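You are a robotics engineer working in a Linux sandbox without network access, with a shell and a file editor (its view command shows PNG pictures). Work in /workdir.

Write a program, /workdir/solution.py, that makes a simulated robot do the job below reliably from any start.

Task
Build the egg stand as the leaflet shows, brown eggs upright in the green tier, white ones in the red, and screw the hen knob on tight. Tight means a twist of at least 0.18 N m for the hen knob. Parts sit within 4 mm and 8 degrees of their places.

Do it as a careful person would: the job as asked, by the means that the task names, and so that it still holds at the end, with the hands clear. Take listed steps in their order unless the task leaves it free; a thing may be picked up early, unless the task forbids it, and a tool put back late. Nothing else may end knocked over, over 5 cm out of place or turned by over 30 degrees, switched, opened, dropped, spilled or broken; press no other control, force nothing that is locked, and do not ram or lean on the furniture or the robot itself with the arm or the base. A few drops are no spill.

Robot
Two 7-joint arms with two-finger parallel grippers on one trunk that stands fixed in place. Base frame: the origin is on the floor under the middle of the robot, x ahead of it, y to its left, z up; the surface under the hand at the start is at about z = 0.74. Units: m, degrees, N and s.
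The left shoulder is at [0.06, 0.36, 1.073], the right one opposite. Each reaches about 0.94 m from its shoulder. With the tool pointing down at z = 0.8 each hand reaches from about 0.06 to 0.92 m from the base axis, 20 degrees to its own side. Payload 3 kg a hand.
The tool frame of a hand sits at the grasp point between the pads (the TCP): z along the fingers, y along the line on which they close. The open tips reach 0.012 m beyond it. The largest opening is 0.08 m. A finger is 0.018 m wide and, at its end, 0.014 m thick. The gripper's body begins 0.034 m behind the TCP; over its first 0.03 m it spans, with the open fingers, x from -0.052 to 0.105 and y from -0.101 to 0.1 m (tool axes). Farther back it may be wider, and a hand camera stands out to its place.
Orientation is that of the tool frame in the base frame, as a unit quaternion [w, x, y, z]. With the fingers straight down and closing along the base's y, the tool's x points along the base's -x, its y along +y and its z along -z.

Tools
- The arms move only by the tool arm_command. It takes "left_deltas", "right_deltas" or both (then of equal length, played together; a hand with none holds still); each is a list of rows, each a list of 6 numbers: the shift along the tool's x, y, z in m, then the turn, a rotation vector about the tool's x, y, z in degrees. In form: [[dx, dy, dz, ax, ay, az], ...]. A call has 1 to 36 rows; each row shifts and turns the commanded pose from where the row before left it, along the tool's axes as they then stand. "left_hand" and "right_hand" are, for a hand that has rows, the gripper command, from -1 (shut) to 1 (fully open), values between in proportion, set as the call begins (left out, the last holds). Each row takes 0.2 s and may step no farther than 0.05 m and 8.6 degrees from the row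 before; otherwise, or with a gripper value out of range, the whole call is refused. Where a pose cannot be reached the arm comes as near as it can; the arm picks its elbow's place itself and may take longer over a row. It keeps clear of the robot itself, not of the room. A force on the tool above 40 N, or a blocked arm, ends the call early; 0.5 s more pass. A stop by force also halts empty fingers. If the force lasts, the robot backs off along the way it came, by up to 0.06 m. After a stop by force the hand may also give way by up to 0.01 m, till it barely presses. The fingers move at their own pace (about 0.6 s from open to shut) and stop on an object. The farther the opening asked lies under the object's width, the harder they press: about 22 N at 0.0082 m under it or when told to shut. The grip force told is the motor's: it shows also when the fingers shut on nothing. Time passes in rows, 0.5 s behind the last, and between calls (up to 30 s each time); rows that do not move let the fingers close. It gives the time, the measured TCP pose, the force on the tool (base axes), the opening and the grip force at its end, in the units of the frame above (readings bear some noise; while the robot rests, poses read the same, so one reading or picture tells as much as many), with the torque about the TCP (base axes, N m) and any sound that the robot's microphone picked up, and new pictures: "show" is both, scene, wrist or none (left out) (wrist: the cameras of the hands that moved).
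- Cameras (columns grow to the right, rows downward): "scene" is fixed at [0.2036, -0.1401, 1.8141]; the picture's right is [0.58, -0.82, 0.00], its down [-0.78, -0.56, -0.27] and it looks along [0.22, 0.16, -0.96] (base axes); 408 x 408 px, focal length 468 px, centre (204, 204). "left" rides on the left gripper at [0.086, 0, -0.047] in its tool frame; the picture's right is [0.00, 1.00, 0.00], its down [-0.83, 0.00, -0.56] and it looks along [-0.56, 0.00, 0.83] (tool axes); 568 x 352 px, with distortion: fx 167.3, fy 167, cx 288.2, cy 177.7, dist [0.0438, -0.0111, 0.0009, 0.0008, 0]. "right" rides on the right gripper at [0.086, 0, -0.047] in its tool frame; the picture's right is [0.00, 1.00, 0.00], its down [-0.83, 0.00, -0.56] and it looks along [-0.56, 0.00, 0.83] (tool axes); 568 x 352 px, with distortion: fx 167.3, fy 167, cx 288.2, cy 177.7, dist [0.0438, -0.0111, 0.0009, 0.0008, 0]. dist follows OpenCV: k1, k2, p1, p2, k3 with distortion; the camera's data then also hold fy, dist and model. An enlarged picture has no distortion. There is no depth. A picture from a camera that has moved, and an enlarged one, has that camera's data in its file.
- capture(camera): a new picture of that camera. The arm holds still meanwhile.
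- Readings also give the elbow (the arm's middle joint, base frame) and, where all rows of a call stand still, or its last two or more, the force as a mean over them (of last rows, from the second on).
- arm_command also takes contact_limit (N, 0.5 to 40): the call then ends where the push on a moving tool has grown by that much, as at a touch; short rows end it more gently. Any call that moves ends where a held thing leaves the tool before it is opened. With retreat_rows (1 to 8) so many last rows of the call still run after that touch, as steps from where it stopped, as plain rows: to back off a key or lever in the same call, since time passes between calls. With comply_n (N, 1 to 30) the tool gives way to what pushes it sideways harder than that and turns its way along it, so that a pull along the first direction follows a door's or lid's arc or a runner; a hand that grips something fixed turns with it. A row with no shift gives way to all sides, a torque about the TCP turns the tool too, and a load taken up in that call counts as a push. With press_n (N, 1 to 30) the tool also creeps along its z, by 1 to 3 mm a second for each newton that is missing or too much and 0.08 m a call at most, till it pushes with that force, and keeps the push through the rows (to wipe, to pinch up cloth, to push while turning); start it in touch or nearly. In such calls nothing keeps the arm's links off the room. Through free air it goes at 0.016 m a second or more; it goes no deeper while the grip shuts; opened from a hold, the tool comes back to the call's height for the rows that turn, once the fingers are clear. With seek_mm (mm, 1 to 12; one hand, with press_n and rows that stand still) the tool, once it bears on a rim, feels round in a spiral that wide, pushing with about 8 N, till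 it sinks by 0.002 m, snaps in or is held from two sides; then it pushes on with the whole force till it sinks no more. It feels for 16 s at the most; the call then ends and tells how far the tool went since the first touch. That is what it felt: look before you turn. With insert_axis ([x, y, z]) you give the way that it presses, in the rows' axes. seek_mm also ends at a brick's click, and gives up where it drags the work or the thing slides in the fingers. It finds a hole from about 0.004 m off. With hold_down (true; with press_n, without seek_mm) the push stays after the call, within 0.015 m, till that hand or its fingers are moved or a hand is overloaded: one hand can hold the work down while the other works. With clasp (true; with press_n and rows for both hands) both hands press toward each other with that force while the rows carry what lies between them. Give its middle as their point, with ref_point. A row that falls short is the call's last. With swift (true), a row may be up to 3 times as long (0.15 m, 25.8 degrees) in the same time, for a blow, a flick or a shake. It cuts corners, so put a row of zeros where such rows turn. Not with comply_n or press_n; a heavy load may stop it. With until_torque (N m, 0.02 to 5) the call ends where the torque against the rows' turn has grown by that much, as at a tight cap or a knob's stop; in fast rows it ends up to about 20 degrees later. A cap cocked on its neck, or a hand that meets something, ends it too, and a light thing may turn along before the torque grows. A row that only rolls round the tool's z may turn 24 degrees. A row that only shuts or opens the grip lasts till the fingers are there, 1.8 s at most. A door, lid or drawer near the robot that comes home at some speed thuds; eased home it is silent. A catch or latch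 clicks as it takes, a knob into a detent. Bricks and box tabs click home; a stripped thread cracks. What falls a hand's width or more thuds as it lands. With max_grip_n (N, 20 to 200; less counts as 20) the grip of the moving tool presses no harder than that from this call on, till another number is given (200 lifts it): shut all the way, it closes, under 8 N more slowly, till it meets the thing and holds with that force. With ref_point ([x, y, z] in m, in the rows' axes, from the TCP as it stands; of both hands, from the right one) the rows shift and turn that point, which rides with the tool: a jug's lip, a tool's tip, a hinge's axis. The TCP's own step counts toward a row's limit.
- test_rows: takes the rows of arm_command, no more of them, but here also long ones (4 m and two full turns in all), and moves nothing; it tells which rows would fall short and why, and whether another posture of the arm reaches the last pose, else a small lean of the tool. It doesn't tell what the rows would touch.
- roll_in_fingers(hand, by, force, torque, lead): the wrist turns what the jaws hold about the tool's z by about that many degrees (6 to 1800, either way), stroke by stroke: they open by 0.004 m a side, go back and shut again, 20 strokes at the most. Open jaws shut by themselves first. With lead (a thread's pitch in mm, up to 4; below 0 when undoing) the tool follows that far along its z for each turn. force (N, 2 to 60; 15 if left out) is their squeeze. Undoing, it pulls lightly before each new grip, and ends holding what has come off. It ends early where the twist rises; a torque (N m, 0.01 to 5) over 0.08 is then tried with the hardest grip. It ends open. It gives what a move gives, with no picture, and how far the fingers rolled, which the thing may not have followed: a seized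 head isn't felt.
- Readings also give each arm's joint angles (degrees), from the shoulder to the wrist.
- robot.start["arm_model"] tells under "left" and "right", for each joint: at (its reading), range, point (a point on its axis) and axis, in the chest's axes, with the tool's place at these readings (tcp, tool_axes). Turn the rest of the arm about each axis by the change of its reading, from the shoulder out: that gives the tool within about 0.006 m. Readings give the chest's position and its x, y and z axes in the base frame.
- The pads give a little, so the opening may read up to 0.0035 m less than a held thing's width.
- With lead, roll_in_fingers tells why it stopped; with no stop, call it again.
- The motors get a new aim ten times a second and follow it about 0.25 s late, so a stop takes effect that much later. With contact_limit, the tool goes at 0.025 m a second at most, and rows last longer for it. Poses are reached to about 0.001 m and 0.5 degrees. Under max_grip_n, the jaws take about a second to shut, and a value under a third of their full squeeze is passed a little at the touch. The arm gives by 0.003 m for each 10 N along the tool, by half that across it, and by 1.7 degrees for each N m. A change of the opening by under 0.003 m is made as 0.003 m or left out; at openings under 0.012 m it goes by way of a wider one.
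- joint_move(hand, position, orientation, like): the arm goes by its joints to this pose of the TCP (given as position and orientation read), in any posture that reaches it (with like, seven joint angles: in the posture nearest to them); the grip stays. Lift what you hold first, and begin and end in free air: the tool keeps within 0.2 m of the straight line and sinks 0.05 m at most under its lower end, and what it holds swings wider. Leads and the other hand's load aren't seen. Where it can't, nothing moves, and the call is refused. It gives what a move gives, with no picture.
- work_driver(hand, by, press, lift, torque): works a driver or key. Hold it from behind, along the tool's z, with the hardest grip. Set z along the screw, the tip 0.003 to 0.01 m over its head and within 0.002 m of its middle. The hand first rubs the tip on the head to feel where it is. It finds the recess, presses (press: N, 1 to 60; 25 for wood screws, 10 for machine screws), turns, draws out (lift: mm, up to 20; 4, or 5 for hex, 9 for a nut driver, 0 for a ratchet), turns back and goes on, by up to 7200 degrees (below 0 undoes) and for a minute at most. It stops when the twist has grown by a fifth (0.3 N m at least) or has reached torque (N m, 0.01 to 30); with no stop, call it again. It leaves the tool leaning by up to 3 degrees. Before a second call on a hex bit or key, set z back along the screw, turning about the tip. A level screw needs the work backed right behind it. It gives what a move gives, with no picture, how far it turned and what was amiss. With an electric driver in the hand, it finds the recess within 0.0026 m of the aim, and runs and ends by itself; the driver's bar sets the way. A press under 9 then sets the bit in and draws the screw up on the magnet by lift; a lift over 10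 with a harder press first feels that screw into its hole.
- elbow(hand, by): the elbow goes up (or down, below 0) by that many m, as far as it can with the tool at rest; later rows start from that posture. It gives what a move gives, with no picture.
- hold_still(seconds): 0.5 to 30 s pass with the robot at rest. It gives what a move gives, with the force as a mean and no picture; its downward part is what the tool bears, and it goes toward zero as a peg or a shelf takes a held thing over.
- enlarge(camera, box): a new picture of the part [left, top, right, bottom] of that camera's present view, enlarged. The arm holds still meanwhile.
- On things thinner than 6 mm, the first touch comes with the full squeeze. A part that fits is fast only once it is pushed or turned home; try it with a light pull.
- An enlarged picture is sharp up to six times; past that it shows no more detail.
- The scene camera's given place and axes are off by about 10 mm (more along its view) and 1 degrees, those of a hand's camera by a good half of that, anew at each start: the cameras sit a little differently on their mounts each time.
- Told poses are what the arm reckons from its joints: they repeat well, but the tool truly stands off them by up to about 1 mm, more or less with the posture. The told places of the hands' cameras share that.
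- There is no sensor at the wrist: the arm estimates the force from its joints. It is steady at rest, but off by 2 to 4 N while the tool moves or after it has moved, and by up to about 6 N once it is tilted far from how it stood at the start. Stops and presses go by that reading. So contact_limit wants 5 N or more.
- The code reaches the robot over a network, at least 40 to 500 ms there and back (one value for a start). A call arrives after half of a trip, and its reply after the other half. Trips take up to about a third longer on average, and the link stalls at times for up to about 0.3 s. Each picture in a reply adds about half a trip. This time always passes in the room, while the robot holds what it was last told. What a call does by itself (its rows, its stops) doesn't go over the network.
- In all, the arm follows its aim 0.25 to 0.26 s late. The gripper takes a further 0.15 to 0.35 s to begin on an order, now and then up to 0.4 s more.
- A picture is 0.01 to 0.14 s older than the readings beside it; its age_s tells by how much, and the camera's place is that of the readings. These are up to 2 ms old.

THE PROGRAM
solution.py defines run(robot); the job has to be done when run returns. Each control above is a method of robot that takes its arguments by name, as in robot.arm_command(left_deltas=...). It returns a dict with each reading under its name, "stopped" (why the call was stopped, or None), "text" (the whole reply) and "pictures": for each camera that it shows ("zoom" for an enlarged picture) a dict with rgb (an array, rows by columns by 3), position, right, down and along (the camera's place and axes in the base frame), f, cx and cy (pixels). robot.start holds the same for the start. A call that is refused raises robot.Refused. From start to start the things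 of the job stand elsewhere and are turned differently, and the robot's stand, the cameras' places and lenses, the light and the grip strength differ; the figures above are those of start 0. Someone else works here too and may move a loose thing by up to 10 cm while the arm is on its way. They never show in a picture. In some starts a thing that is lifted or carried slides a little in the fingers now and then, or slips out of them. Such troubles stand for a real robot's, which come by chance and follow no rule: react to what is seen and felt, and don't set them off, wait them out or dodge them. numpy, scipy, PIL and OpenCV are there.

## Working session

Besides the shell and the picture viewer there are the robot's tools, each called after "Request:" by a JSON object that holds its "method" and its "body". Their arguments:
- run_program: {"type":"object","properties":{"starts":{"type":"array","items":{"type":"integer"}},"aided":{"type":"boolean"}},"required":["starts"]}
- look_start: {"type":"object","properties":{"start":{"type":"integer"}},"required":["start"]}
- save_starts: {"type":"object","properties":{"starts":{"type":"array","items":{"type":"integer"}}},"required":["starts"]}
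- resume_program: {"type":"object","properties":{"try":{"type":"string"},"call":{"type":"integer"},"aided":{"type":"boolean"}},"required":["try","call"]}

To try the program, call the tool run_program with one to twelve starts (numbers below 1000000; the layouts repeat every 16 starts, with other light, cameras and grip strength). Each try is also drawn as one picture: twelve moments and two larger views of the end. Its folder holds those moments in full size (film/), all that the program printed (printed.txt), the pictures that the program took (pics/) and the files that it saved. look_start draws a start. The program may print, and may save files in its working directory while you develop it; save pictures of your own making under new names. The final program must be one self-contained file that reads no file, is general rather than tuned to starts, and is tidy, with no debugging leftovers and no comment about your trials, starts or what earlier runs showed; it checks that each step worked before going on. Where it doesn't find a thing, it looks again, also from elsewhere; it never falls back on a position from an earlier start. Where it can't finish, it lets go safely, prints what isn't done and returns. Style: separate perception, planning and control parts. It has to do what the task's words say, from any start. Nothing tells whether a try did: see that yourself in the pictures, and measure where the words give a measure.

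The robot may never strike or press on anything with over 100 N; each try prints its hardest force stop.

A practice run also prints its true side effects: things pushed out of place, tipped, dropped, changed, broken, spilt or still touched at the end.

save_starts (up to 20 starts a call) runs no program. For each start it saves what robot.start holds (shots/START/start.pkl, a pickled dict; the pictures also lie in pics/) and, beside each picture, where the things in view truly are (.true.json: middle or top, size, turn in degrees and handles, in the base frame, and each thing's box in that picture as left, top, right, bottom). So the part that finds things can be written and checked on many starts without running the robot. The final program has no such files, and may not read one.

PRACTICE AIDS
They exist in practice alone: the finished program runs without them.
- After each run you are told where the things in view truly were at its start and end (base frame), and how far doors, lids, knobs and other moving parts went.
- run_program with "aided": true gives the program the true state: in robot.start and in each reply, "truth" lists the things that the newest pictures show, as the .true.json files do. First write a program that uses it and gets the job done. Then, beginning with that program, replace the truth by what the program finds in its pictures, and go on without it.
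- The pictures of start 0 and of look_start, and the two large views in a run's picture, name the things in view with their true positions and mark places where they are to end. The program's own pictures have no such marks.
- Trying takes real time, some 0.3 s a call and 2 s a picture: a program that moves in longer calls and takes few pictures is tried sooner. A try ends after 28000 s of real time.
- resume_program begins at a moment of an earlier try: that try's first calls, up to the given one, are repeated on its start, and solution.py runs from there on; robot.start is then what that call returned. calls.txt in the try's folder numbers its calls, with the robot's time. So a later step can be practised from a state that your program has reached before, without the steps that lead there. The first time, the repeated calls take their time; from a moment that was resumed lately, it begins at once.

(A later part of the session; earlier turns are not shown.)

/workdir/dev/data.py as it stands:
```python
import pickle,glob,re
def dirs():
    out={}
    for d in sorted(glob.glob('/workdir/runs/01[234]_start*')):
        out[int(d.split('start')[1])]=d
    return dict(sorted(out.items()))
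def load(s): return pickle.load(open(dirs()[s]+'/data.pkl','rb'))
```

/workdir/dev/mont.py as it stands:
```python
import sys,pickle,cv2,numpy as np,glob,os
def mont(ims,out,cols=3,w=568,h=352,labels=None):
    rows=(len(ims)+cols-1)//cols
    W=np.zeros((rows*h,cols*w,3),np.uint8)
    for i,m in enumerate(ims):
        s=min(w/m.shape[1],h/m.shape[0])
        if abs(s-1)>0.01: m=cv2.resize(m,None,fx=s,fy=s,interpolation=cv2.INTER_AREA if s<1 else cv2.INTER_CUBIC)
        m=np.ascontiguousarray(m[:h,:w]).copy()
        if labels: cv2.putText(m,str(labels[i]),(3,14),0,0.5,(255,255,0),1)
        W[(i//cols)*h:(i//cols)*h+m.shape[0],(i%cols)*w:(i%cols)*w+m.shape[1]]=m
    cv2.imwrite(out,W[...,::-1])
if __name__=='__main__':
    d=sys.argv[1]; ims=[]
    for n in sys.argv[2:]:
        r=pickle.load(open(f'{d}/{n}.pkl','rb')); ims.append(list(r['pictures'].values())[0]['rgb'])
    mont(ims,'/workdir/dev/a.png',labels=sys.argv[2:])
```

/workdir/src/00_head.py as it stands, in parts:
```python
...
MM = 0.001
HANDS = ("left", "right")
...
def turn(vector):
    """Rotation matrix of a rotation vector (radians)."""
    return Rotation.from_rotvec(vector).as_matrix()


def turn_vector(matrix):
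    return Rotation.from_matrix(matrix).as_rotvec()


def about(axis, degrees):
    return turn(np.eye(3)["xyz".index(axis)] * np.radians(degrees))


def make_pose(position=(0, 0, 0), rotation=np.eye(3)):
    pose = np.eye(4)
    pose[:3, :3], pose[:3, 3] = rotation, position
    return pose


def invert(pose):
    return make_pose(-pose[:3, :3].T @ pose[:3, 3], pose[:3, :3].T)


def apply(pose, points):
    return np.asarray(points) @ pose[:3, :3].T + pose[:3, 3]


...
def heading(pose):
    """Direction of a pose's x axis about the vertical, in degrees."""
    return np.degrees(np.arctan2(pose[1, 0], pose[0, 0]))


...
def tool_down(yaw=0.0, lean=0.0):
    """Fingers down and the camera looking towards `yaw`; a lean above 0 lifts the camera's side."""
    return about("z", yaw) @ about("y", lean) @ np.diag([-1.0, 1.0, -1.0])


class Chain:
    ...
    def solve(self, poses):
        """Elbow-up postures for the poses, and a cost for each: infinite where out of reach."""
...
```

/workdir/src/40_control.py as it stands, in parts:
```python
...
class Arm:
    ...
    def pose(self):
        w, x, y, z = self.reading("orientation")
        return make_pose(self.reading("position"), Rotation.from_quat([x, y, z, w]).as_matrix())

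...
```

View /workdir/dev/a.png

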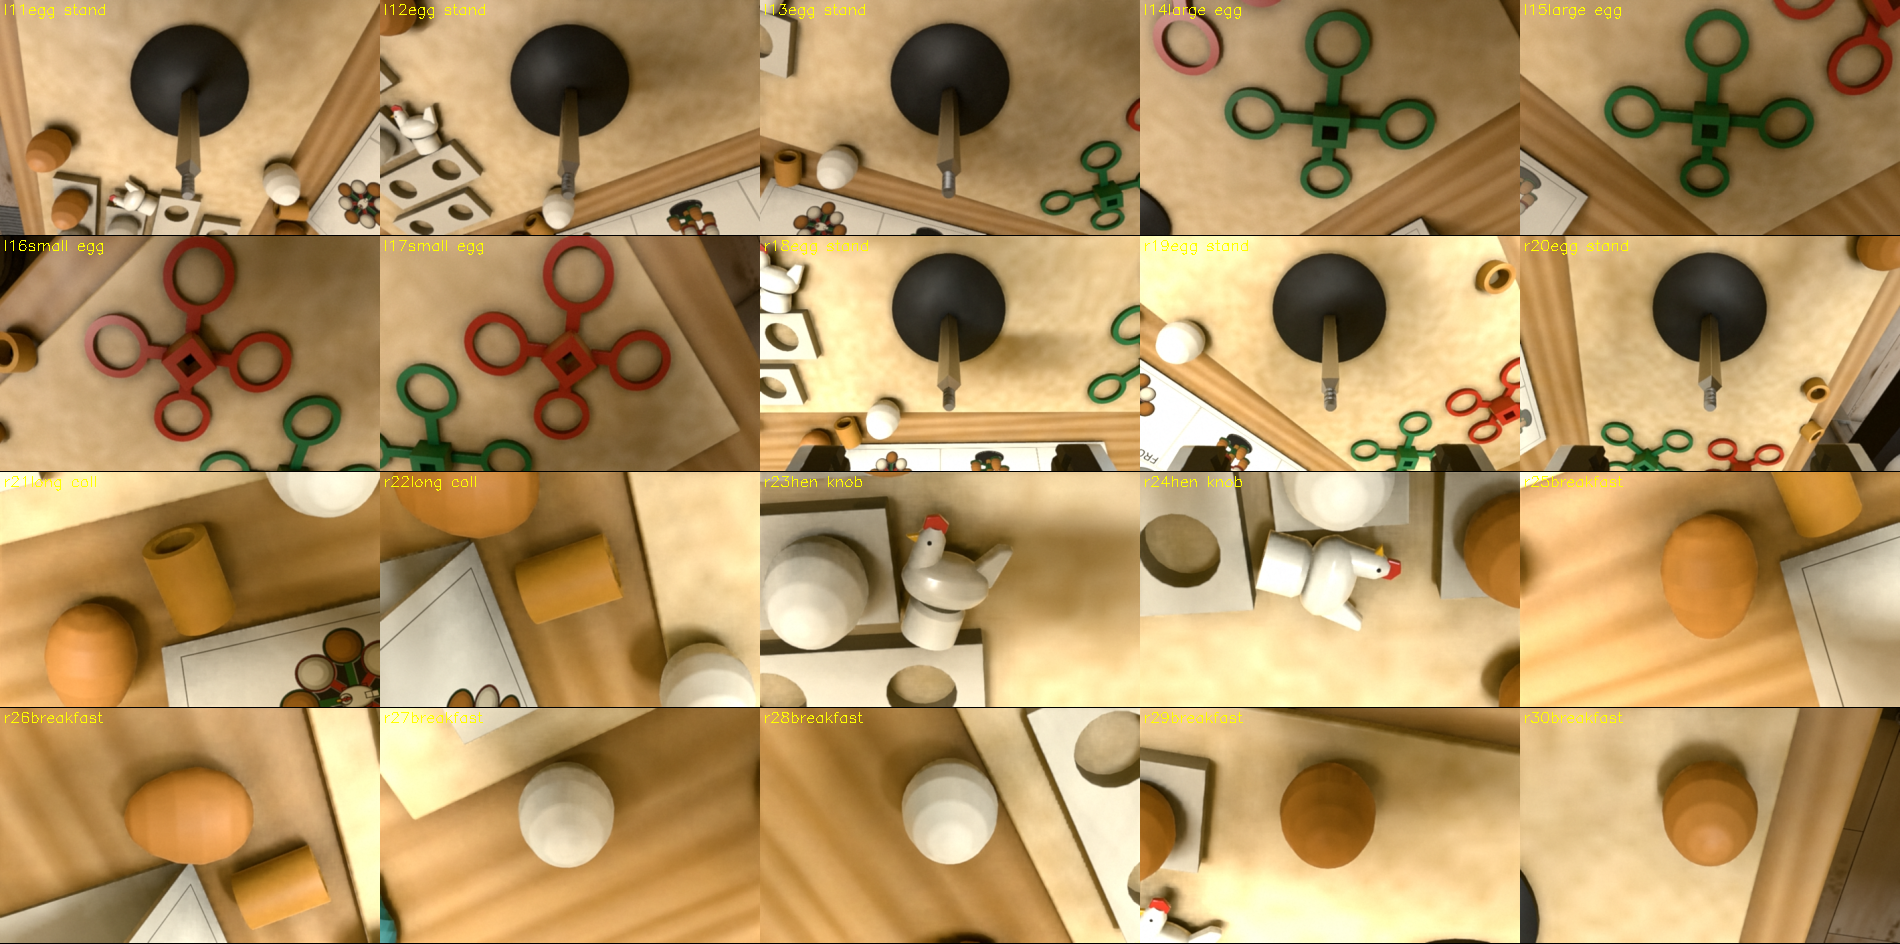

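View /workdir/dev/b.png

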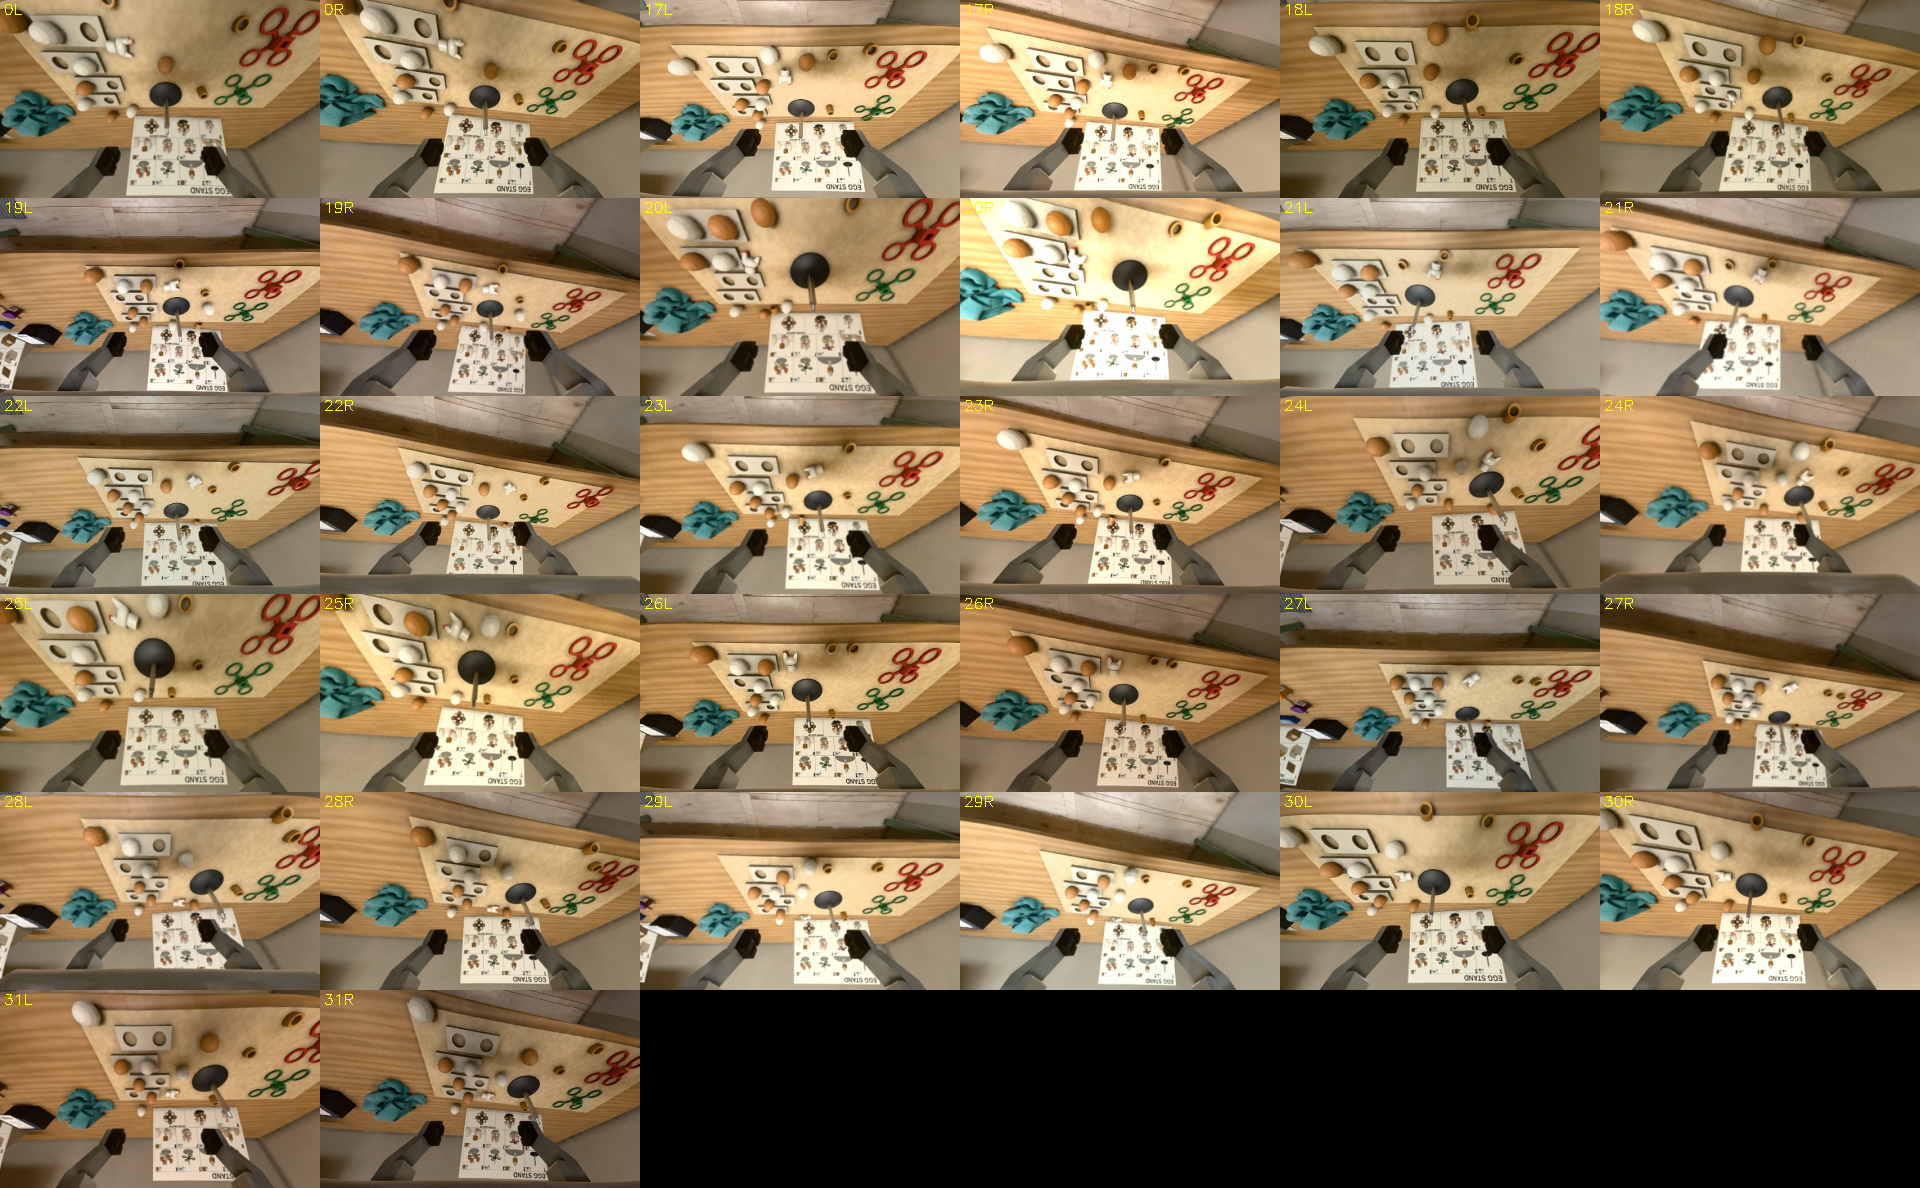

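```bash
cd /workdir/dev; cat > t0.py <<'E'
exec(open('/workdir/src/00_head.py').read())
from data import *
np.set_printoptions(precision=4,suppress=True,linewidth=170)
for s in list(dirs())[:6]:
    d=load(s)['data']
    for h in HANDS:
        M=[]
        for e in d:
            if e['hand']!=h or e['tag']=='scene': continue
            p=e['pic']; C=make_pose(p['position'],np.array([p['right'],p['down'],p['along']]).T)
            m=invert(e['tool'])@C; M.append(np.r_[m[:3,3]*1000,m[:3,2],m[:3,0]])
        M=np.array(M); print(s,h[0],M.mean(0),np.round(M.std(0)[:4],4))
print(p['position'],p['right'])
E
python3 t0.py; cat rect.py; cat model0.py | head -60; python3 -c "
import pickle;d=pickle.load(open('/workdir/shots/0/start.pkl','rb'));print(d['arm_model']['left']['range'],d['arm_model']['right']['range'])"
```

```text
0 l [ 85.2322  -0.1511 -47.4287  -0.5623   0.0005   0.8269   0.0002   1.      -0.0005] [0.3182 0.4996 0.1772 0.0009]
0 r [ 85.5389  -0.0896 -47.528   -0.5623  -0.0001   0.8269  -0.0004   1.      -0.0001] [0.2542 0.2699 0.2319 0.0011]
17 l [ 85.9062   0.5099 -47.4032  -0.5623   0.       0.8269   0.0001   1.       0.    ] [0.5731 0.3481 0.183  0.0009]
17 r [ 85.7928   0.2744 -47.5474  -0.5618  -0.0001   0.8272   0.0001   1.       0.0002] [0.3224 0.2324 0.229  0.0009]
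18 l [ 85.0872   0.1649 -47.4155  -0.5629   0.0013   0.8265   0.0009   1.      -0.001 ] [0.5173 0.5809 0.2874 0.001 ]
18 r [ 85.454    0.0659 -47.6112  -0.5629   0.0009   0.8265   0.0011   1.      -0.0003] [0.2725 0.3889 0.2072 0.0007]
19 l [ 85.4704  -0.7099 -47.4056  -0.5608   0.0003   0.8279  -0.0005   1.      -0.0007] [0.7105 0.3464 0.1949 0.0011]
19 r [ 85.5841  -0.4124 -47.398   -0.5612   0.0007   0.8277  -0.0004   1.      -0.0011] [0.3851 0.296  0.3532 0.0014]
20 l [ 85.9839  -0.494  -47.5063  -0.5619  -0.0007   0.8272  -0.0015   1.      -0.0002] [0.5755 0.6696 0.2865 0.0011]
20 r [ 85.9238  -0.2141 -47.5284  -0.562   -0.0016   0.8271  -0.0018   1.       0.0007] [0.3035 0.3451 0.2819 0.0008]
21 l [ 85.9023   0.7965 -47.4648  -0.5623   0.       0.827    0.0005   1.       0.0003] [0.7558 0.4595 0.192  0.0008]
21 r [ 85.7769   0.265  -47.5746  -0.5622   0.0003   0.827    0.0003   1.      -0.0002] [0.3885 0.2689 0.2933 0.0008]
[ 0.361  -0.3784  1.024 ] [-0.8734  0.487   0.0001]
import numpy as np, cv2, pickle
def proj(c,X):
    v=X-c['position']; z=v@c['along']; x=v@c['right']/z; y=v@c['down']/z
    if 'dist' in c:
        k1,k2,p1,p2,k3=c['dist']; r2=x*x+y*y; k=1+k1*r2+k2*r2*r2
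        x,y=x*k+2*p1*x*y+p2*(r2+2*x*x),y*k+p1*(r2+2*y*y)+2*p2*x*y
    return c['cx']+c['f']*x-0.5,c['cy']+c.get('fy',c['f'])*y-0.5
def rect(c,o,a,b,half,n=560,grid=0.005):
    t=np.linspace(-half,half,n); A,Bq=np.meshgrid(t,-t)
    X=np.array(o)+A[...,None]*np.array(a)+Bq[...,None]*np.array(b)
    u,v=proj(c,X)
    im=cv2.remap(c['rgb'],u.astype('f4'),v.astype('f4'),cv2.INTER_LINEAR)
    ov=im.copy()
    for k in range(-int(half/grid),int(half/grid)+1):
        p=int(round((k*grid+half)/(2*half)*(n-1))); col=(0,255,255) if k%2==0 else (0,120,255)
        cv2.line(ov,(p,0),(p,n),col,1); cv2.line(ov,(0,p),(n,p),col,1)
        if k%2==0: cv2.putText(im,str(int(round(k*grid*1000))),(p+1,10),0,0.35,(255,255,255),1); cv2.putText(im,str(int(round(-k*grid*1000))),(1,p-2),0,0.35,(255,255,255),1)
    return cv2.addWeighted(im,0.75,ov,0.25,0)
def load(d,n): 
    r=pickle.load(open(f'/workdir/runs/{d}/{n}.pkl','rb')); c=list(r['pictures'].values())[0]; c['reply']=r; return c
MODEL= {'left': {'at': [6.74, 10.31, 4.8, 108.31, -1.0, 61.44, 11.94], 'range': [[-164.0, 164.0], [-99.0, 99.0], [-164.0, 164.0], [6.0, 174.0], [-164.0, 164.0], [-33.0, 179.0], [-209.0, 119.0]], 'point': [[0.06, 0.36, 0.0], [0.06, 0.36, 0.0], [0.1162, 0.3534, 0.3109], [0.1957, 0.337, 0.2962], [0.5645, 0.2605, 0.1849], [0.5645, 0.2605, 0.1849], [0.6506, 0.2424, 0.0779]], 'axis': [[0.0, 0.0, -1.0], [0.1174, 0.9931, 0.0], [-0.1777, 0.021, -0.9839], [0.1987, 0.9799, -0.015], [-0.8592, 0.1815, 0.4783], [0.2069, 0.9784, 0.0003], [0.0002, -0.0003, 1.0]], 'slides': [False, False, False, False, False, False, False], 'tcp': [0.6506, 0.2424, -0.0221], 'tool_axes': [[-1.0, 0.0, 0.0002], [0.0, 1.0, 0.0003], [-0.0002, 0.0003, -1.0]]}, 'right': {'at': [4.51, -9.23, 4.65, 133.4, 0.9, 55.78, 8.63], 'range': [[-164.0, 164.0], [-99.0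, 99.0], [-164.0, 164.0], [6.0, 174.0], [-164.0, 164.0], [-33.0, 179.0], [-209.0, 119.0]], 'point': [[0.06, -0.36, 0.0], [0.06, -0.36, 0.0], [0.0095, -0.364, 0.3119], [0.0898, -0.3509, 0.3251], [0.4496, -0.2953, 0.1775], [0.4496, -0.2953, 0.1775], [0.5366, -0.2821, 0.0706]], 'axis': [[0.0, 0.0, 1.0], [-0.0786, 0.9969, 0.0], [-0.1599, -0.0126, 0.987], [-0.1581, 0.9873, -0.013], [0.8179, 0.1235, -0.562], [-0.1494, 0.9888, -0.0001], [0.0005, 0.0, -1.0]], 'slides': [False, False, False, False, False, False, False], 'tcp': [0.5367, -0.2821, -0.0294], 'tool_axes': [[-1.0, 0.0007, -0.0005], [0.0007, 1.0, 0.0], [0.0005, 0.0, -1.0]]}}
[[-164.0, 164.0], [-99.0, 99.0], [-164.0, 164.0], [6.0, 174.0], [-164.0, 164.0], [-33.0, 179.0], [-209.0, 119.0]] [[-164.0, 164.0], [-99.0, 99.0], [-164.0, 164.0], [6.0, 174.0], [-164.0, 164.0], [-33.0, 179.0], [-209.0, 119.0]]
```

```bash
cd /workdir/dev; cat > t0.py <<'E'
exec(open('/workdir/src/00_head.py').read())
from data import *
np.set_printoptions(precision=2,suppress=True,linewidth=170)
SURVEY={'left':[((0.40,0.42,1.0),0,10),((0.55,0.45,1.0),-70,0),((0.62,0.25,1.02),0,25),((0.52,0.20,1.0),70,0),((0.42,0.12,1.0),0,-10)],
        'right':[((0.40,-0.20,1.0),0,10),((0.55,-0.25,1.0),70,0),((0.62,-0.05,1.02),0,25),((0.52,0.05,1.0),-45,0),((0.40,0.10,1.0),10,-10)]}
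M=make_pose((0.0856,0,-0.0475),np.array([[0,1,0],[-0.8270,0,-0.5622],[-0.5622,0,0.8270]]).T)
for s in (19,21):
    d=load(s)['data']
    for e,(p,yaw,lean) in zip(d[:10],SURVEY['left']+SURVEY['right']):
        q=e['pic']; C=make_pose(q['position'],np.array([q['right'],q['down'],q['along']]).T)
        T=C@invert(M); A=make_pose(p,tool_down(yaw,lean))
        print(s,e['hand'][0],'read-cmd',(e['tool'][:3,3]-p)*1000,np.degrees(turn_vector(e['tool'][:3,:3]@A[:3,:3].T)),' cam-read',(T[:3,3]-e['tool'][:3,3])*1000,np.degrees(turn_vector(T[:3,:3]@e['tool'][:3,:3].T)))
E
python3 t0.py
```

```text
19 l read-cmd [ 0.2 -1.   0.3] [-0.01 -0.02 -0.11]  cam-read [ 0.   -1.03 -0.52] [0.12 0.15 0.  ]
19 l read-cmd [ 0.   0.2 -0.2] [0.16 0.03 0.11]  cam-read [ 0.13 -1.08 -0.36] [ 0.01  0.19 -0.08]
19 l read-cmd [-0.3 -0.5  0.2] [0.14 0.07 0.09]  cam-read [ 0.01 -0.8  -0.04] [-0.01  0.14 -0.07]
19 l read-cmd [-0.4  0.1 -0.5] [0.   0.   0.05]  cam-read [ 0.05 -1.18  0.35] [ 0.1   0.19 -0.07]
19 l read-cmd [-0.3 -0.4  0.3] [ 0.13 -0.1  -0.22]  cam-read [-0.09 -0.86 -0.64] [0.01 0.18 0.13]
19 r read-cmd [-0.2  0.7 -0.2] [-0.13 -0.02 -0.22]  cam-read [ 0.08 -0.57 -0.04] [0.07 0.17 0.07]
19 r read-cmd [ 0.3  0.2 -0.5] [-0.07  0.09  0.05]  cam-read [ 0.23 -0.52 -0.11] [ 0.13  0.11 -0.06]
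19 r read-cmd [ 0.3 -0.1 -0.1] [-0.19  0.07 -0.31]  cam-read [ 0.04 -0.37  0.29] [0.12 0.12 0.03]
19 r read-cmd [-0.4  0.6  0.4] [-0.06  0.15 -0.03]  cam-read [ 0.04 -0.54 -0.53] [ 0.01  0.11 -0.04]
19 r read-cmd [-0.1  0.2 -0.1] [-0.07 -0.26  0.24]  cam-read [-0.27 -0.47  0.04] [ 0.07  0.22 -0.15]
21 l read-cmd [-0.4  0.1  0.3] [ 0.22 -0.24 -0.13]  cam-read [ 0.32  0.64 -0.03] [ 0.04  0.08 -0.04]
21 l read-cmd [ 0.4 -0.6 -0.6] [ 0.32  0.06 -0.05]  cam-read [-0.23  1.31  0.  ] [-0.02 -0.08  0.03]
21 l read-cmd [ 0.2 -0.2 -0.5] [ 0.22  0.07 -0.05]  cam-read [-0.02  1.29  0.14] [-0.02 -0.13 -0.04]
21 l read-cmd [ 0.1 -0.3 -0.5] [ 0.07 -0.09  0.05]  cam-read [0.02 0.75 0.25] [0.02 0.04 0.02]
21 l read-cmd [-0.7  0.   0.1] [ 0.12 -0.21 -0.1 ]  cam-read [ 0.44  1.53 -0.05] [-0.1   0.05  0.24]
21 r read-cmd [-0.3  0.1 -0.4] [ 0.11 -0.02 -0.01]  cam-read [-0.3   0.95  0.32] [-0.08 -0.03  0.02]
21 r read-cmd [ 0.6 -0.4  0. ] [-0.13  0.19 -0.11]  cam-read [-0.44  0.49  0.02] [ 0.   -0.01  0.02]
21 r read-cmd [-0.1 -0.3 -0.3] [-0.05  0.07 -0.22]  cam-read [-0.4   0.25  0.2 ] [-0.01  0.01  0.05]
21 r read-cmd [-0.2 -0.5  0.3] [-0.09 -0.21  0.08]  cam-read [-0.46  0.78  0.04] [-0.03  0.11  0.13]
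21 r read-cmd [-0.4  0.   0.2] [-0.2   0.07  0.12]  cam-read [-0.07  0.4   0.19] [ 0.05  0.09 -0.05]
```

```bash
cd /workdir; cat > src/10_models.py <<'E'


# ======================================================================================
# Models of the things (sizes in millimetres)
# ======================================================================================

def lathe(profile, sides=24, at=(0, 0, 0), rotation=np.eye(3), stretch=(1, 1, 1)):
    """A closed (radius, height) outline swept round z, as a grid of corner points.

    With four sides the radius is half the width across the flats.
    """
    radius, height = np.array(profile, float).T
    radius = np.maximum(radius, 0.001) * (np.sqrt(2) if sides == 4 else 1)
    angle = (np.arange(sides) + 0.5) * 2 * np.pi / sides
    grid = np.stack([np.outer(radius, np.cos(angle)), np.outer(radius, np.sin(angle)),
                     np.outer(height, np.ones(sides))], -1)
    return ((grid * stretch) @ rotation.T + at) * MM


def tube(inner, outer, low, high):
    return [(inner, low), (outer, low), (outer, high), (inner, high)]


def block(size, at, rotation=np.eye(3)):
    return lathe(tube(0, 0.5, -0.5, 0.5), 4, at, rotation, size)


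def ball(size, at):
    angle = np.linspace(0, np.pi, 11)
    return lathe(np.column_stack([np.sin(angle), -np.cos(angle)]) / 2, 20, at, stretch=size)


class Shape:
    """A solid made of swept pieces: its flat faces, their edges, and points spread over it."""

    def __init__(self, *grids, spacing=3 * MM):
        faces, edges, sides = [], [], []
        for grid in grids:
            number = sum(map(len, faces)) + np.arange(grid[..., 0].size).reshape(grid.shape[:2])
            along, across = np.roll(grid, -1, 1), np.roll(grid, -1, 0)
            faces.append(np.stack([grid, along, np.roll(along, -1, 0), across], 2).reshape(-1, 4, 3))
            for axis, end in enumerate((along, across)):
                edges.append(np.stack([grid, end], 2).reshape(-1, 2, 3))
                sides.append(np.stack([number, np.roll(number, 1, axis)], 2).reshape(-1, 2))
        faces, edges, sides = map(np.concatenate, (faces, edges, sides))
        normals = np.cross(faces[:, 2] - faces[:, 0], faces[:, 3] - faces[:, 1])
        width = np.linalg.norm(faces[:, [1, 2]] - faces[:, [0, 3]], axis=2).max(1)
        real = width > 0.6 * MM
        keep = real[sides].all(1) & (np.linalg.norm(edges[:, 1] - edges[:, 0], axis=1) > 0.6 * MM)
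        self.faces = faces[real]
        self.normals = normals[real] / np.linalg.norm(normals[real], axis=1, keepdims=True)
        self.edges, self.sides = edges[keep], (np.cumsum(real) - 1)[sides[keep]]
        self.sharp = np.prod(self.normals[self.sides], 1).sum(1) < 0.8
        self.corners = np.unique(self.faces.reshape(-1, 3).round(6), axis=0)
        self.middle = (self.corners.min(0) + self.corners.max(0)) / 2
        self.radius = np.linalg.norm(self.corners - self.middle, axis=1).max()
        self.points = self.spread(spacing)

    def spread(self, spacing):
        points = []
        for a, b, c, d in self.faces:
            u, v = (np.linspace(0, 1, 2 + int(max(np.linalg.norm(p), np.linalg.norm(q)) / spacing))
                    for p, q in ((b - a, c - d), (d - a, c - b)))
            near, far = a + np.outer(u, b - a), d + np.outer(u, c - d)
            points.append((near + v[:, None, None] * (far - near)).reshape(-1, 3))
        points = np.concatenate(points)
        return points[np.unique(np.round(points / spacing), axis=0, return_index=True)[1]]


def collar_shape(height):
    return Shape(lathe([(10.5, 0), (14.5, 0), (14.5, height), (10.5, height), (8.8, height - 2), (8.8, 2)], 32))


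def tier_shape(reach, first_arm):
    pieces = [lathe(tube(6.5, 14, 0, 24), 4)]
    for arm in range(4):
        way = about("z", first_arm + 90 * arm)
        pieces.append(lathe(tube(17.5, 23.5, 0, 6), 32, way @ (reach, 0, 0)))
        pieces.append(block((reach - 32, 10, 6), way @ ((reach - 10) / 2, 0, 3), way))
    return Shape(*pieces)


EGG_PROFILE = [(0, 0), (8, 0), (14, 4), (18.5, 10.5), (21, 18), (21.5, 25), (20.3, 33), (17.5, 41.5), (13, 49), (7, 54.5), (0, 56)]
EGG = Shape(lathe(EGG_PROFILE, 32))
SHORT_COLLAR, LONG_COLLAR = collar_shape(18), collar_shape(40)
GREEN_TIER, RED_TIER = tier_shape(64, 0), tier_shape(53.5, 45)
FOOT = Shape(lathe([(0, 0), (62, 0), (62, 6), (14, 18), (0, 18)], 64),
             lathe([(0, 17), (6, 17), (6, 131.5), (3, 139.5), (0, 139.5)], 4),
             lathe([(0, 139), (3.7, 139), (3.7, 155), (3.2, 156), (0, 156)], 16))
HEN = Shape(lathe([(4, 0), (13, 0), (13, 16.5), (9, 20), (4, 20)]),
            ball((39.4, 25, 23), (0, 0, 30)),
            lathe([(0, 32), (6.3, 32), (6.3, 48), (4.5, 52.5), (0, 54.3)], 16, (12, 0, 0)),
            block((9, 3, 7), (11.5, 0, 55.5)),
            block((20, 6, 9), (-16, 0, 43), about("y", 50)))
TRAYS = [(-105, -237.5), (-35, -275), (35, -237.5), (105, -275)]
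BOARD = Shape(block((320, 780, 9), (0, 0, -4.5)), *[block((50, 125, 14), (x, y, 7)) for x, y in TRAYS], spacing=6 * MM)
E
cat > src/20_perception.py <<'E'


# ======================================================================================
# Perception
# ======================================================================================

@dataclass(eq=False)
class Thing:
    shape: Shape
    pose: np.ndarray
    score: float = 0.0

    @property
    def middle(self):
        return apply(self.pose, self.shape.middle)

    @property
    def points(self):
        return apply(self.pose, self.shape.points)


class Camera:
    """Where a hand's camera truly sits in the tool frame."""

    def __init__(self, mount):
        self.mount = mount


class View:
    """One picture without distortion, with the tool pose at which it was taken."""

    def __init__(self, picture, camera, tool, opening):
        self.camera, self.tool, self.opening = camera, tool, opening
        self.f, self.centre = picture["f"], np.array([picture["cx"], picture["cy"]]) - 0.5
        rgb = picture["rgb"].astype(np.float32)
        if "dist" in picture:
            told, plain = ([[self.f, 0, self.centre[0]], [0, fy, self.centre[1]], [0, 0, 1]]
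                           for fy in (picture["fy"], self.f))
            maps = cv2.initUndistortRectifyMap(np.array(told), np.array(picture["dist"], float), None,
                                               np.array(plain), rgb.shape[1::-1], cv2.CV_32FC1)
            rgb = cv2.remap(rgb, *maps, cv2.INTER_CUBIC, borderMode=cv2.BORDER_REPLICATE)
        self.rgb = cv2.GaussianBlur(np.clip(rgb, 0, 255), (0, 0), 0.7)
        self.place()

    def place(self):
        """Takes the camera's present mount, and masks the fingers and the picture's rim."""
        self.pose = self.tool @ self.camera.mount
        self.eye = self.pose[:3, 3]
        self.inverse = invert(self.pose)
        self.clear = np.zeros(self.rgb.shape[:2], np.uint8)
        self.clear[3:-3, 3:-3] = 1
        for corners in hand_in_view(self.opening, self.camera.doubt):
            pixels, _ = self.project(apply(self.tool, corners))
            cv2.fillConvexPoly(self.clear, cv2.convexHull(np.clip(pixels, -9000, 9000).astype(np.int32)), 0)

    def project(self, points):
        local = apply(self.inverse, points)
        depth = np.maximum(local[..., 2], 5 * MM)
        return self.centre + self.f * local[..., :2] / depth[..., None], depth

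    def shows(self, pixels):
        column, row = np.moveaxis(np.round(pixels).astype(int), -1, 0)
        return self.clear[np.clip(row, 0, self.clear.shape[0] - 1), np.clip(column, 0, self.clear.shape[1] - 1)] > 0

    def sample(self, pixels, image=None):
        """Values at an array of pixel positions that has two leading dimensions."""
        return cv2.remap(self.rgb if image is None else image, pixels.astype(np.float32), None, cv2.INTER_LINEAR,
                         borderMode=cv2.BORDER_REPLICATE)

    def hidden(self, points, things):
        """Which of the points lie behind one of the things."""
        hidden = np.zeros(len(points), bool)
        pixels, _ = self.project(points)
        for thing in things:
            eye, rays = apply(invert(thing.pose), self.eye), (points - self.eye) @ thing.pose[:3, :3]
            length = np.linalg.norm(rays, axis=1)
            passing = np.linalg.norm(np.cross(thing.shape.middle - eye, rays), axis=1) < thing.shape.radius * length
            near = np.flatnonzero(passing & ~hidden)
            if not len(near):
                continue
            height = ((eye - thing.shape.faces[:, 0]) * thing.shape.normals).sum(1)
            front = np.flatnonzero(height > 0)
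            corners, _ = self.project(apply(thing.pose, thing.shape.faces[front]))
            low, high, x, y = corners.min(1), corners.max(1), pixels[near, :1], pixels[near, 1:]
            i, j = np.nonzero((x > low[:, 0]) & (x < high[:, 0]) & (y > low[:, 1]) & (y < high[:, 1]))
            i, face = near[i], front[j]
            a = corners[j] - pixels[i, None]
            b = np.roll(a, -1, 1)
            inside = (a[..., 0] * b[..., 1] - a[..., 1] * b[..., 0] <= 1e-6).all(1)
            approach = -(rays[i] * thing.shape.normals[face]).sum(1)
            hidden[i[inside & (height[face] < approach * (1 - MM / length[i]))]] = True
        return hidden

    def outline(self, thing, others=(), creases=False, count=120):
        """Points on the edges of a thing that this picture should show, with the edges' directions."""
        shape = thing.shape
        facing = ((apply(invert(thing.pose), self.eye) - shape.faces[:, 0]) * shape.normals).sum(1) > 0
        first, second = facing[shape.sides].T
        edges = shape.edges[(first != second) | (creases & shape.sharp & first)]
        pixels, _ = self.project(apply(thing.pose, edges))
        length = np.linalg.norm(pixels[:, 1] - pixels[:, 0], axis=1)
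        total = np.cumsum(length)
        marks = np.arange(1, total[-1], max(3, total[-1] / count))
        edge = np.searchsorted(total, marks)
        ways = edges[edge, 1] - edges[edge, 0]
        points = edges[edge, 1] - ways * ((total[edge] - marks) / length[edge])[:, None]
        seen = self.shows(self.project(apply(thing.pose, points))[0])
        seen[seen] = ~self.hidden(apply(thing.pose, points[seen]), [thing, *others])
        return points[seen], ways[seen] / np.linalg.norm(ways[seen], axis=1, keepdims=True)

    def cross_sections(self, points, ways, reach):
        """Edge strength across each outline point, and how a shift of the point moves its pixel."""
        pixels, depth = self.project(points)
        along = self.project(points + ways * 0.1 * MM)[0] - pixels
        across = along[:, ::-1] * (1, -1) / (np.linalg.norm(along, axis=1, keepdims=True) + 1e-9)
        steps = np.arange(-reach - 2, reach + 3)
        lines = pixels[:, None] + steps[:, None] * across[:, None]
        side = across[:, None, ::-1] * (1, -1)
        colours = (self.sample(lines + side) + self.sample(lines) + self.sample(lines - side)) / 3
        change = (colours[:, 2:] - colours[:, :-2]) / (colours.mean(1, keepdims=True) + 25)
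        light = change.mean(2, keepdims=True)
        strength = np.sqrt(light[..., 0] ** 2 + 3 * ((change - light) ** 2).sum(2))
        slope = np.column_stack([self.f * across, -(across * (pixels - self.centre)).sum(1)]) / depth[:, None]
        return strength * self.shows(lines[:, 1:-1]), slope @ self.pose[:3, :3].T

    def match(self, points, ways, reach):
        """Offset in pixels from each outline point to the edge near it, and how clear that edge is."""
        strength, slope = self.cross_sections(points, ways, reach)
        before, middle, after = strength[:, :-2], strength[:, 1:-1], strength[:, 2:]
        steps = np.arange(-reach, reach + 1)
        clarity = (middle > before) * (middle >= after) * middle / (middle + 0.08)
        best = np.arange(len(points)), np.argmax(clarity * np.exp(-(steps / reach) ** 2), 1)
        bend = np.maximum(2 * middle[best] - before[best] - after[best], 1e-6)
        offset = steps[best[1]] + np.clip(0.5 * (after[best] - before[best]) / bend, -0.5, 0.5)
        return offset, clarity[best], slope


def hand_in_view(opening, margin):
    """Corner points, in the tool frame, of the convex parts of the hand that its camera sees."""
    def prism(*sections):
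        return np.array([(sx * (x * MM + margin), y, z * MM) for x, ys, z in sections for sx in (-1, 1) for y in ys])

    parts = [prism((14, (-0.11, 0.11), -33), (22, (-0.11, 0.11), -52))]
    for side in (-1, 1):
        def span(inner, outer):
            return side * (opening / 2 + inner * MM - margin), side * (opening / 2 + outer * MM + margin)
        parts.append(prism((9, span(0, 14.5), 12 + margin / MM), (9, span(0, 16), -7)))
        parts.append(prism((9, span(1, 16), -7), (11.5, span(6, 27), -34)))
    return parts


def nudged(pose, step, pivot):
    """A pose after a small shift and a small turn about a pivot."""
    rotation = turn(step[3:])
    return make_pose(pivot + step[:3] + rotation @ (pose[:3, 3] - pivot), rotation @ pose[:3, :3])


def fit(things, views, others=(), reaches=(6, 4, 3, 2, 1), freedom=None, cameras=(), count=120):
    """Moves the things, and the given cameras, till the outlines lie on edges in the pictures.

    `reaches` are the distances, in mm, over which edges are sought in each round. `freedom` holds
    for each thing how far it may be expected to shift along and turn about the base axes.
    """
    freedom = np.concatenate([*(freedom or [FREE] * len(things)), *[MOUNT_FREEDOM] * len(cameras)])
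    moved = np.zeros(len(freedom))
    for reach in reaches:
        outlines = []
        for view in views:
            for number, thing in enumerate(things):
                scale = view.f / np.linalg.norm(thing.middle - view.eye) * MM
                rest = [other for other in (*things, *others) if other is not thing]
                points, ways = view.outline(thing, rest, reach <= 2 and scale > 1.5, count)
                if len(points) > 5:
                    outlines.append((view, number, points, ways, int(max(2, round(reach * scale)))))
        for _ in range(2):
            blocks = []
            for view, number, points, ways, pixels in outlines:
                thing = things[number]
                points = apply(thing.pose, points)
                offset, clarity, slope = view.match(points, ways @ thing.pose[:3, :3].T, pixels)
                rows = np.zeros((len(points), len(freedom)))
                rows[:, 6 * number:6 * number + 6] = np.hstack([slope, np.cross(points - thing.middle, slope)])
                if view.camera in cameras:
                    first = 6 * (len(things) + cameras.index(view.camera))
                    axes = view.tool[:3, :3]
                    rows[:, first:first + 6] = -np.hstack([slope @ axes, np.cross(points - view.eye, slope) @ axes])
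                blocks.append((rows, offset, clarity, np.full(len(points), 0.3 + 0.2 * pixels)))
            if not blocks:
                return
            rows, offset, clarity, spread = map(np.concatenate, zip(*blocks))
            step = np.zeros(len(freedom))
            for _ in range(4):
                weight = clarity / (1 + ((offset - rows @ step) / spread) ** 2) ** 2 / spread ** 2 / 8
                step = np.linalg.solve((rows.T * weight) @ rows + np.diag(freedom ** -2.0),
                                       rows.T @ (weight * offset) - moved / freedom ** 2)
            moved += step
            for thing, part in zip(things, step.reshape(-1, 6)):
                thing.pose = nudged(thing.pose, part, thing.middle)
            for camera, part in zip(cameras, step.reshape(-1, 6)[len(things):]):
                camera.mount = nudged(camera.mount, part, camera.mount[:3, 3])
            for view in views if cameras else ():
                view.place()


FREE = np.array([0.02, 0.02, 0.02, 0.5, 0.5, 0.5])
LEVEL = np.array([0.02, 0.02, 0.02, 1e-4, 1e-4, 0.5])
MOUNT_FREEDOM = np.array([0.01, 0.01, 0.01, 0.02, 0.02, 0.02])
E
cat > dev/lib.py <<'E'
import sys,time
sys.path.insert(0,'/workdir/dev')
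import glob as _g
for _f in ('00_head','10_models','20_perception'):
    exec(compile(open(f'/workdir/src/{_f}.py').read(),_f,'exec'))
from data import *
from mont import mont
np.set_printoptions(precision=2,suppress=True,linewidth=170)
NOMINAL=make_pose((0.0856,0,-0.0475),Rotation.from_matrix(np.array([[0,1,0],[-0.8270,0,-0.5622],[-0.5622,0,0.8270]]).T).as_matrix())
def told(p): return make_pose(p['position'],Rotation.from_matrix(np.array([p['right'],p['down'],p['along']]).T).as_matrix())
def views_of(D,mode='cam',mounts=None):
    cams={h:Camera(NOMINAL.copy() if mounts is None else mounts[h].copy()) for h in HANDS}
    for c in cams.values(): c.doubt=8*MM if mounts is None else 1.5*MM
    out=[]
    for e in D['data']:
        if e['tag']=='scene': continue
        tool=told(e['pic'])@invert(NOMINAL) if mode=='cam' else e['tool']
        v=View(e['pic'],cams[e['hand']],tool,e['opening']); v.tag=e['tag']; v.hand=e['hand']; v.target=e.get('target'); out.append(v)
    return cams,out
SH={'egg stand foot':'FOOT','short collar':'SHORT_COLLAR','long collar':'LONG_COLLAR','large egg tier':'GREEN_TIER','small egg tier':'RED_TIER','breakfast egg':'EGG','hen knob':'HEN','egg stand parts board':'BOARD'}
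def true_thing(t):
    sh=globals()[SH[t['name']]]; c=np.array(t['centre']); yaw=t['yaw']
    if sh is BOARD: return Thing(sh,make_pose((c[0],c[1],0.749),about('z',yaw+90)))
    if sh is RED_TIER: yaw+=0
    if sh is GREEN_TIER: yaw+=0
    R=about('z',yaw)
    return Thing(sh,make_pose(c-R@sh.middle,R))
def draw(v,things,others=(),creases=True,k=1,count=400,crop=None):
    im=cv2.resize(v.rgb,None,fx=k,fy=k,interpolation=cv2.INTER_CUBIC).clip(0,255).astype('u1')
    m=cv2.resize(v.clear,None,fx=k,fy=k,interpolation=cv2.INTER_NEAREST); im[m==0]=(im[m==0]*0.7+[0,0,70]).astype('u1')
    allp=[]
    for t in things:
        p,_=v.outline(t,[o for o in (*things,*others) if o is not t],creases,count)
        px=(v.project(apply(t.pose,p))[0]+0.5)*k-0.5; allp.append(px)
        for x,y in np.round(px).astype(int): cv2.rectangle(im,(x,y),(x,y),(0,255,255),-1)
    if crop is not None and len(allp[0]):
        lo=np.maximum(allp[0].min(0)-crop,0).astype(int); hi=(allp[0].max(0)+crop).astype(int); im=im[lo[1]:hi[1],lo[0]:hi[0]]
    return im
E
cd dev; cat > t1.py <<'E'
from lib import *
s=int(sys.argv[1]); D=load(s); cams,V=views_of(D)
T=[true_thing(t) for t in D['truth'] if t['name'] in('egg stand foot','large egg tier','small egg tier','egg stand parts board')]
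W=[v for v in V if v.tag=='survey']
t0=time.time()
fit(T,W,reaches=(25,18,12,8,5,3,2),freedom=[LEVEL]*4,cameras=list(cams.values()),count=200)
print(time.time()-t0)
for h in HANDS:
    d=invert(NOMINAL)@cams[h].mount; print(h,(cams[h].mount[:3,3]-NOMINAL[:3,3])*1000,np.degrees(turn_vector(d[:3,:3])))
for t,t0 in zip(T,[true_thing(t) for t in D['truth'] if t['name'] in('egg stand foot','large egg tier','small egg tier','egg stand parts board')]): print((t.middle-t0.middle)*1000,heading(t.pose)-heading(t0.pose))
for c in cams.values(): c.doubt=1.5*MM
for v in V: v.place()
mont([draw(v,T,k=1.5) for v in (W[0],W[2],W[5],W[7])],'a.png',cols=2,w=852,h=528)
E
python3 t1.py 17
```

```text
0.6023879051208496
left [-5.37  1.56  0.88] [-0.29 -0.23 -0.45]
right [-2.51  0.51 -1.98] [-0.22  0.03 -0.45]
[-0.24  0.28 -1.1 ] -0.16572155419607526
[-0.42  0.25 -0.  ] 0.2704749645563993
[-0.43  0.19  0.03] 0.026264152606287894
[ 1.23 -0.6  -0.35] 0.16410276474406665
```

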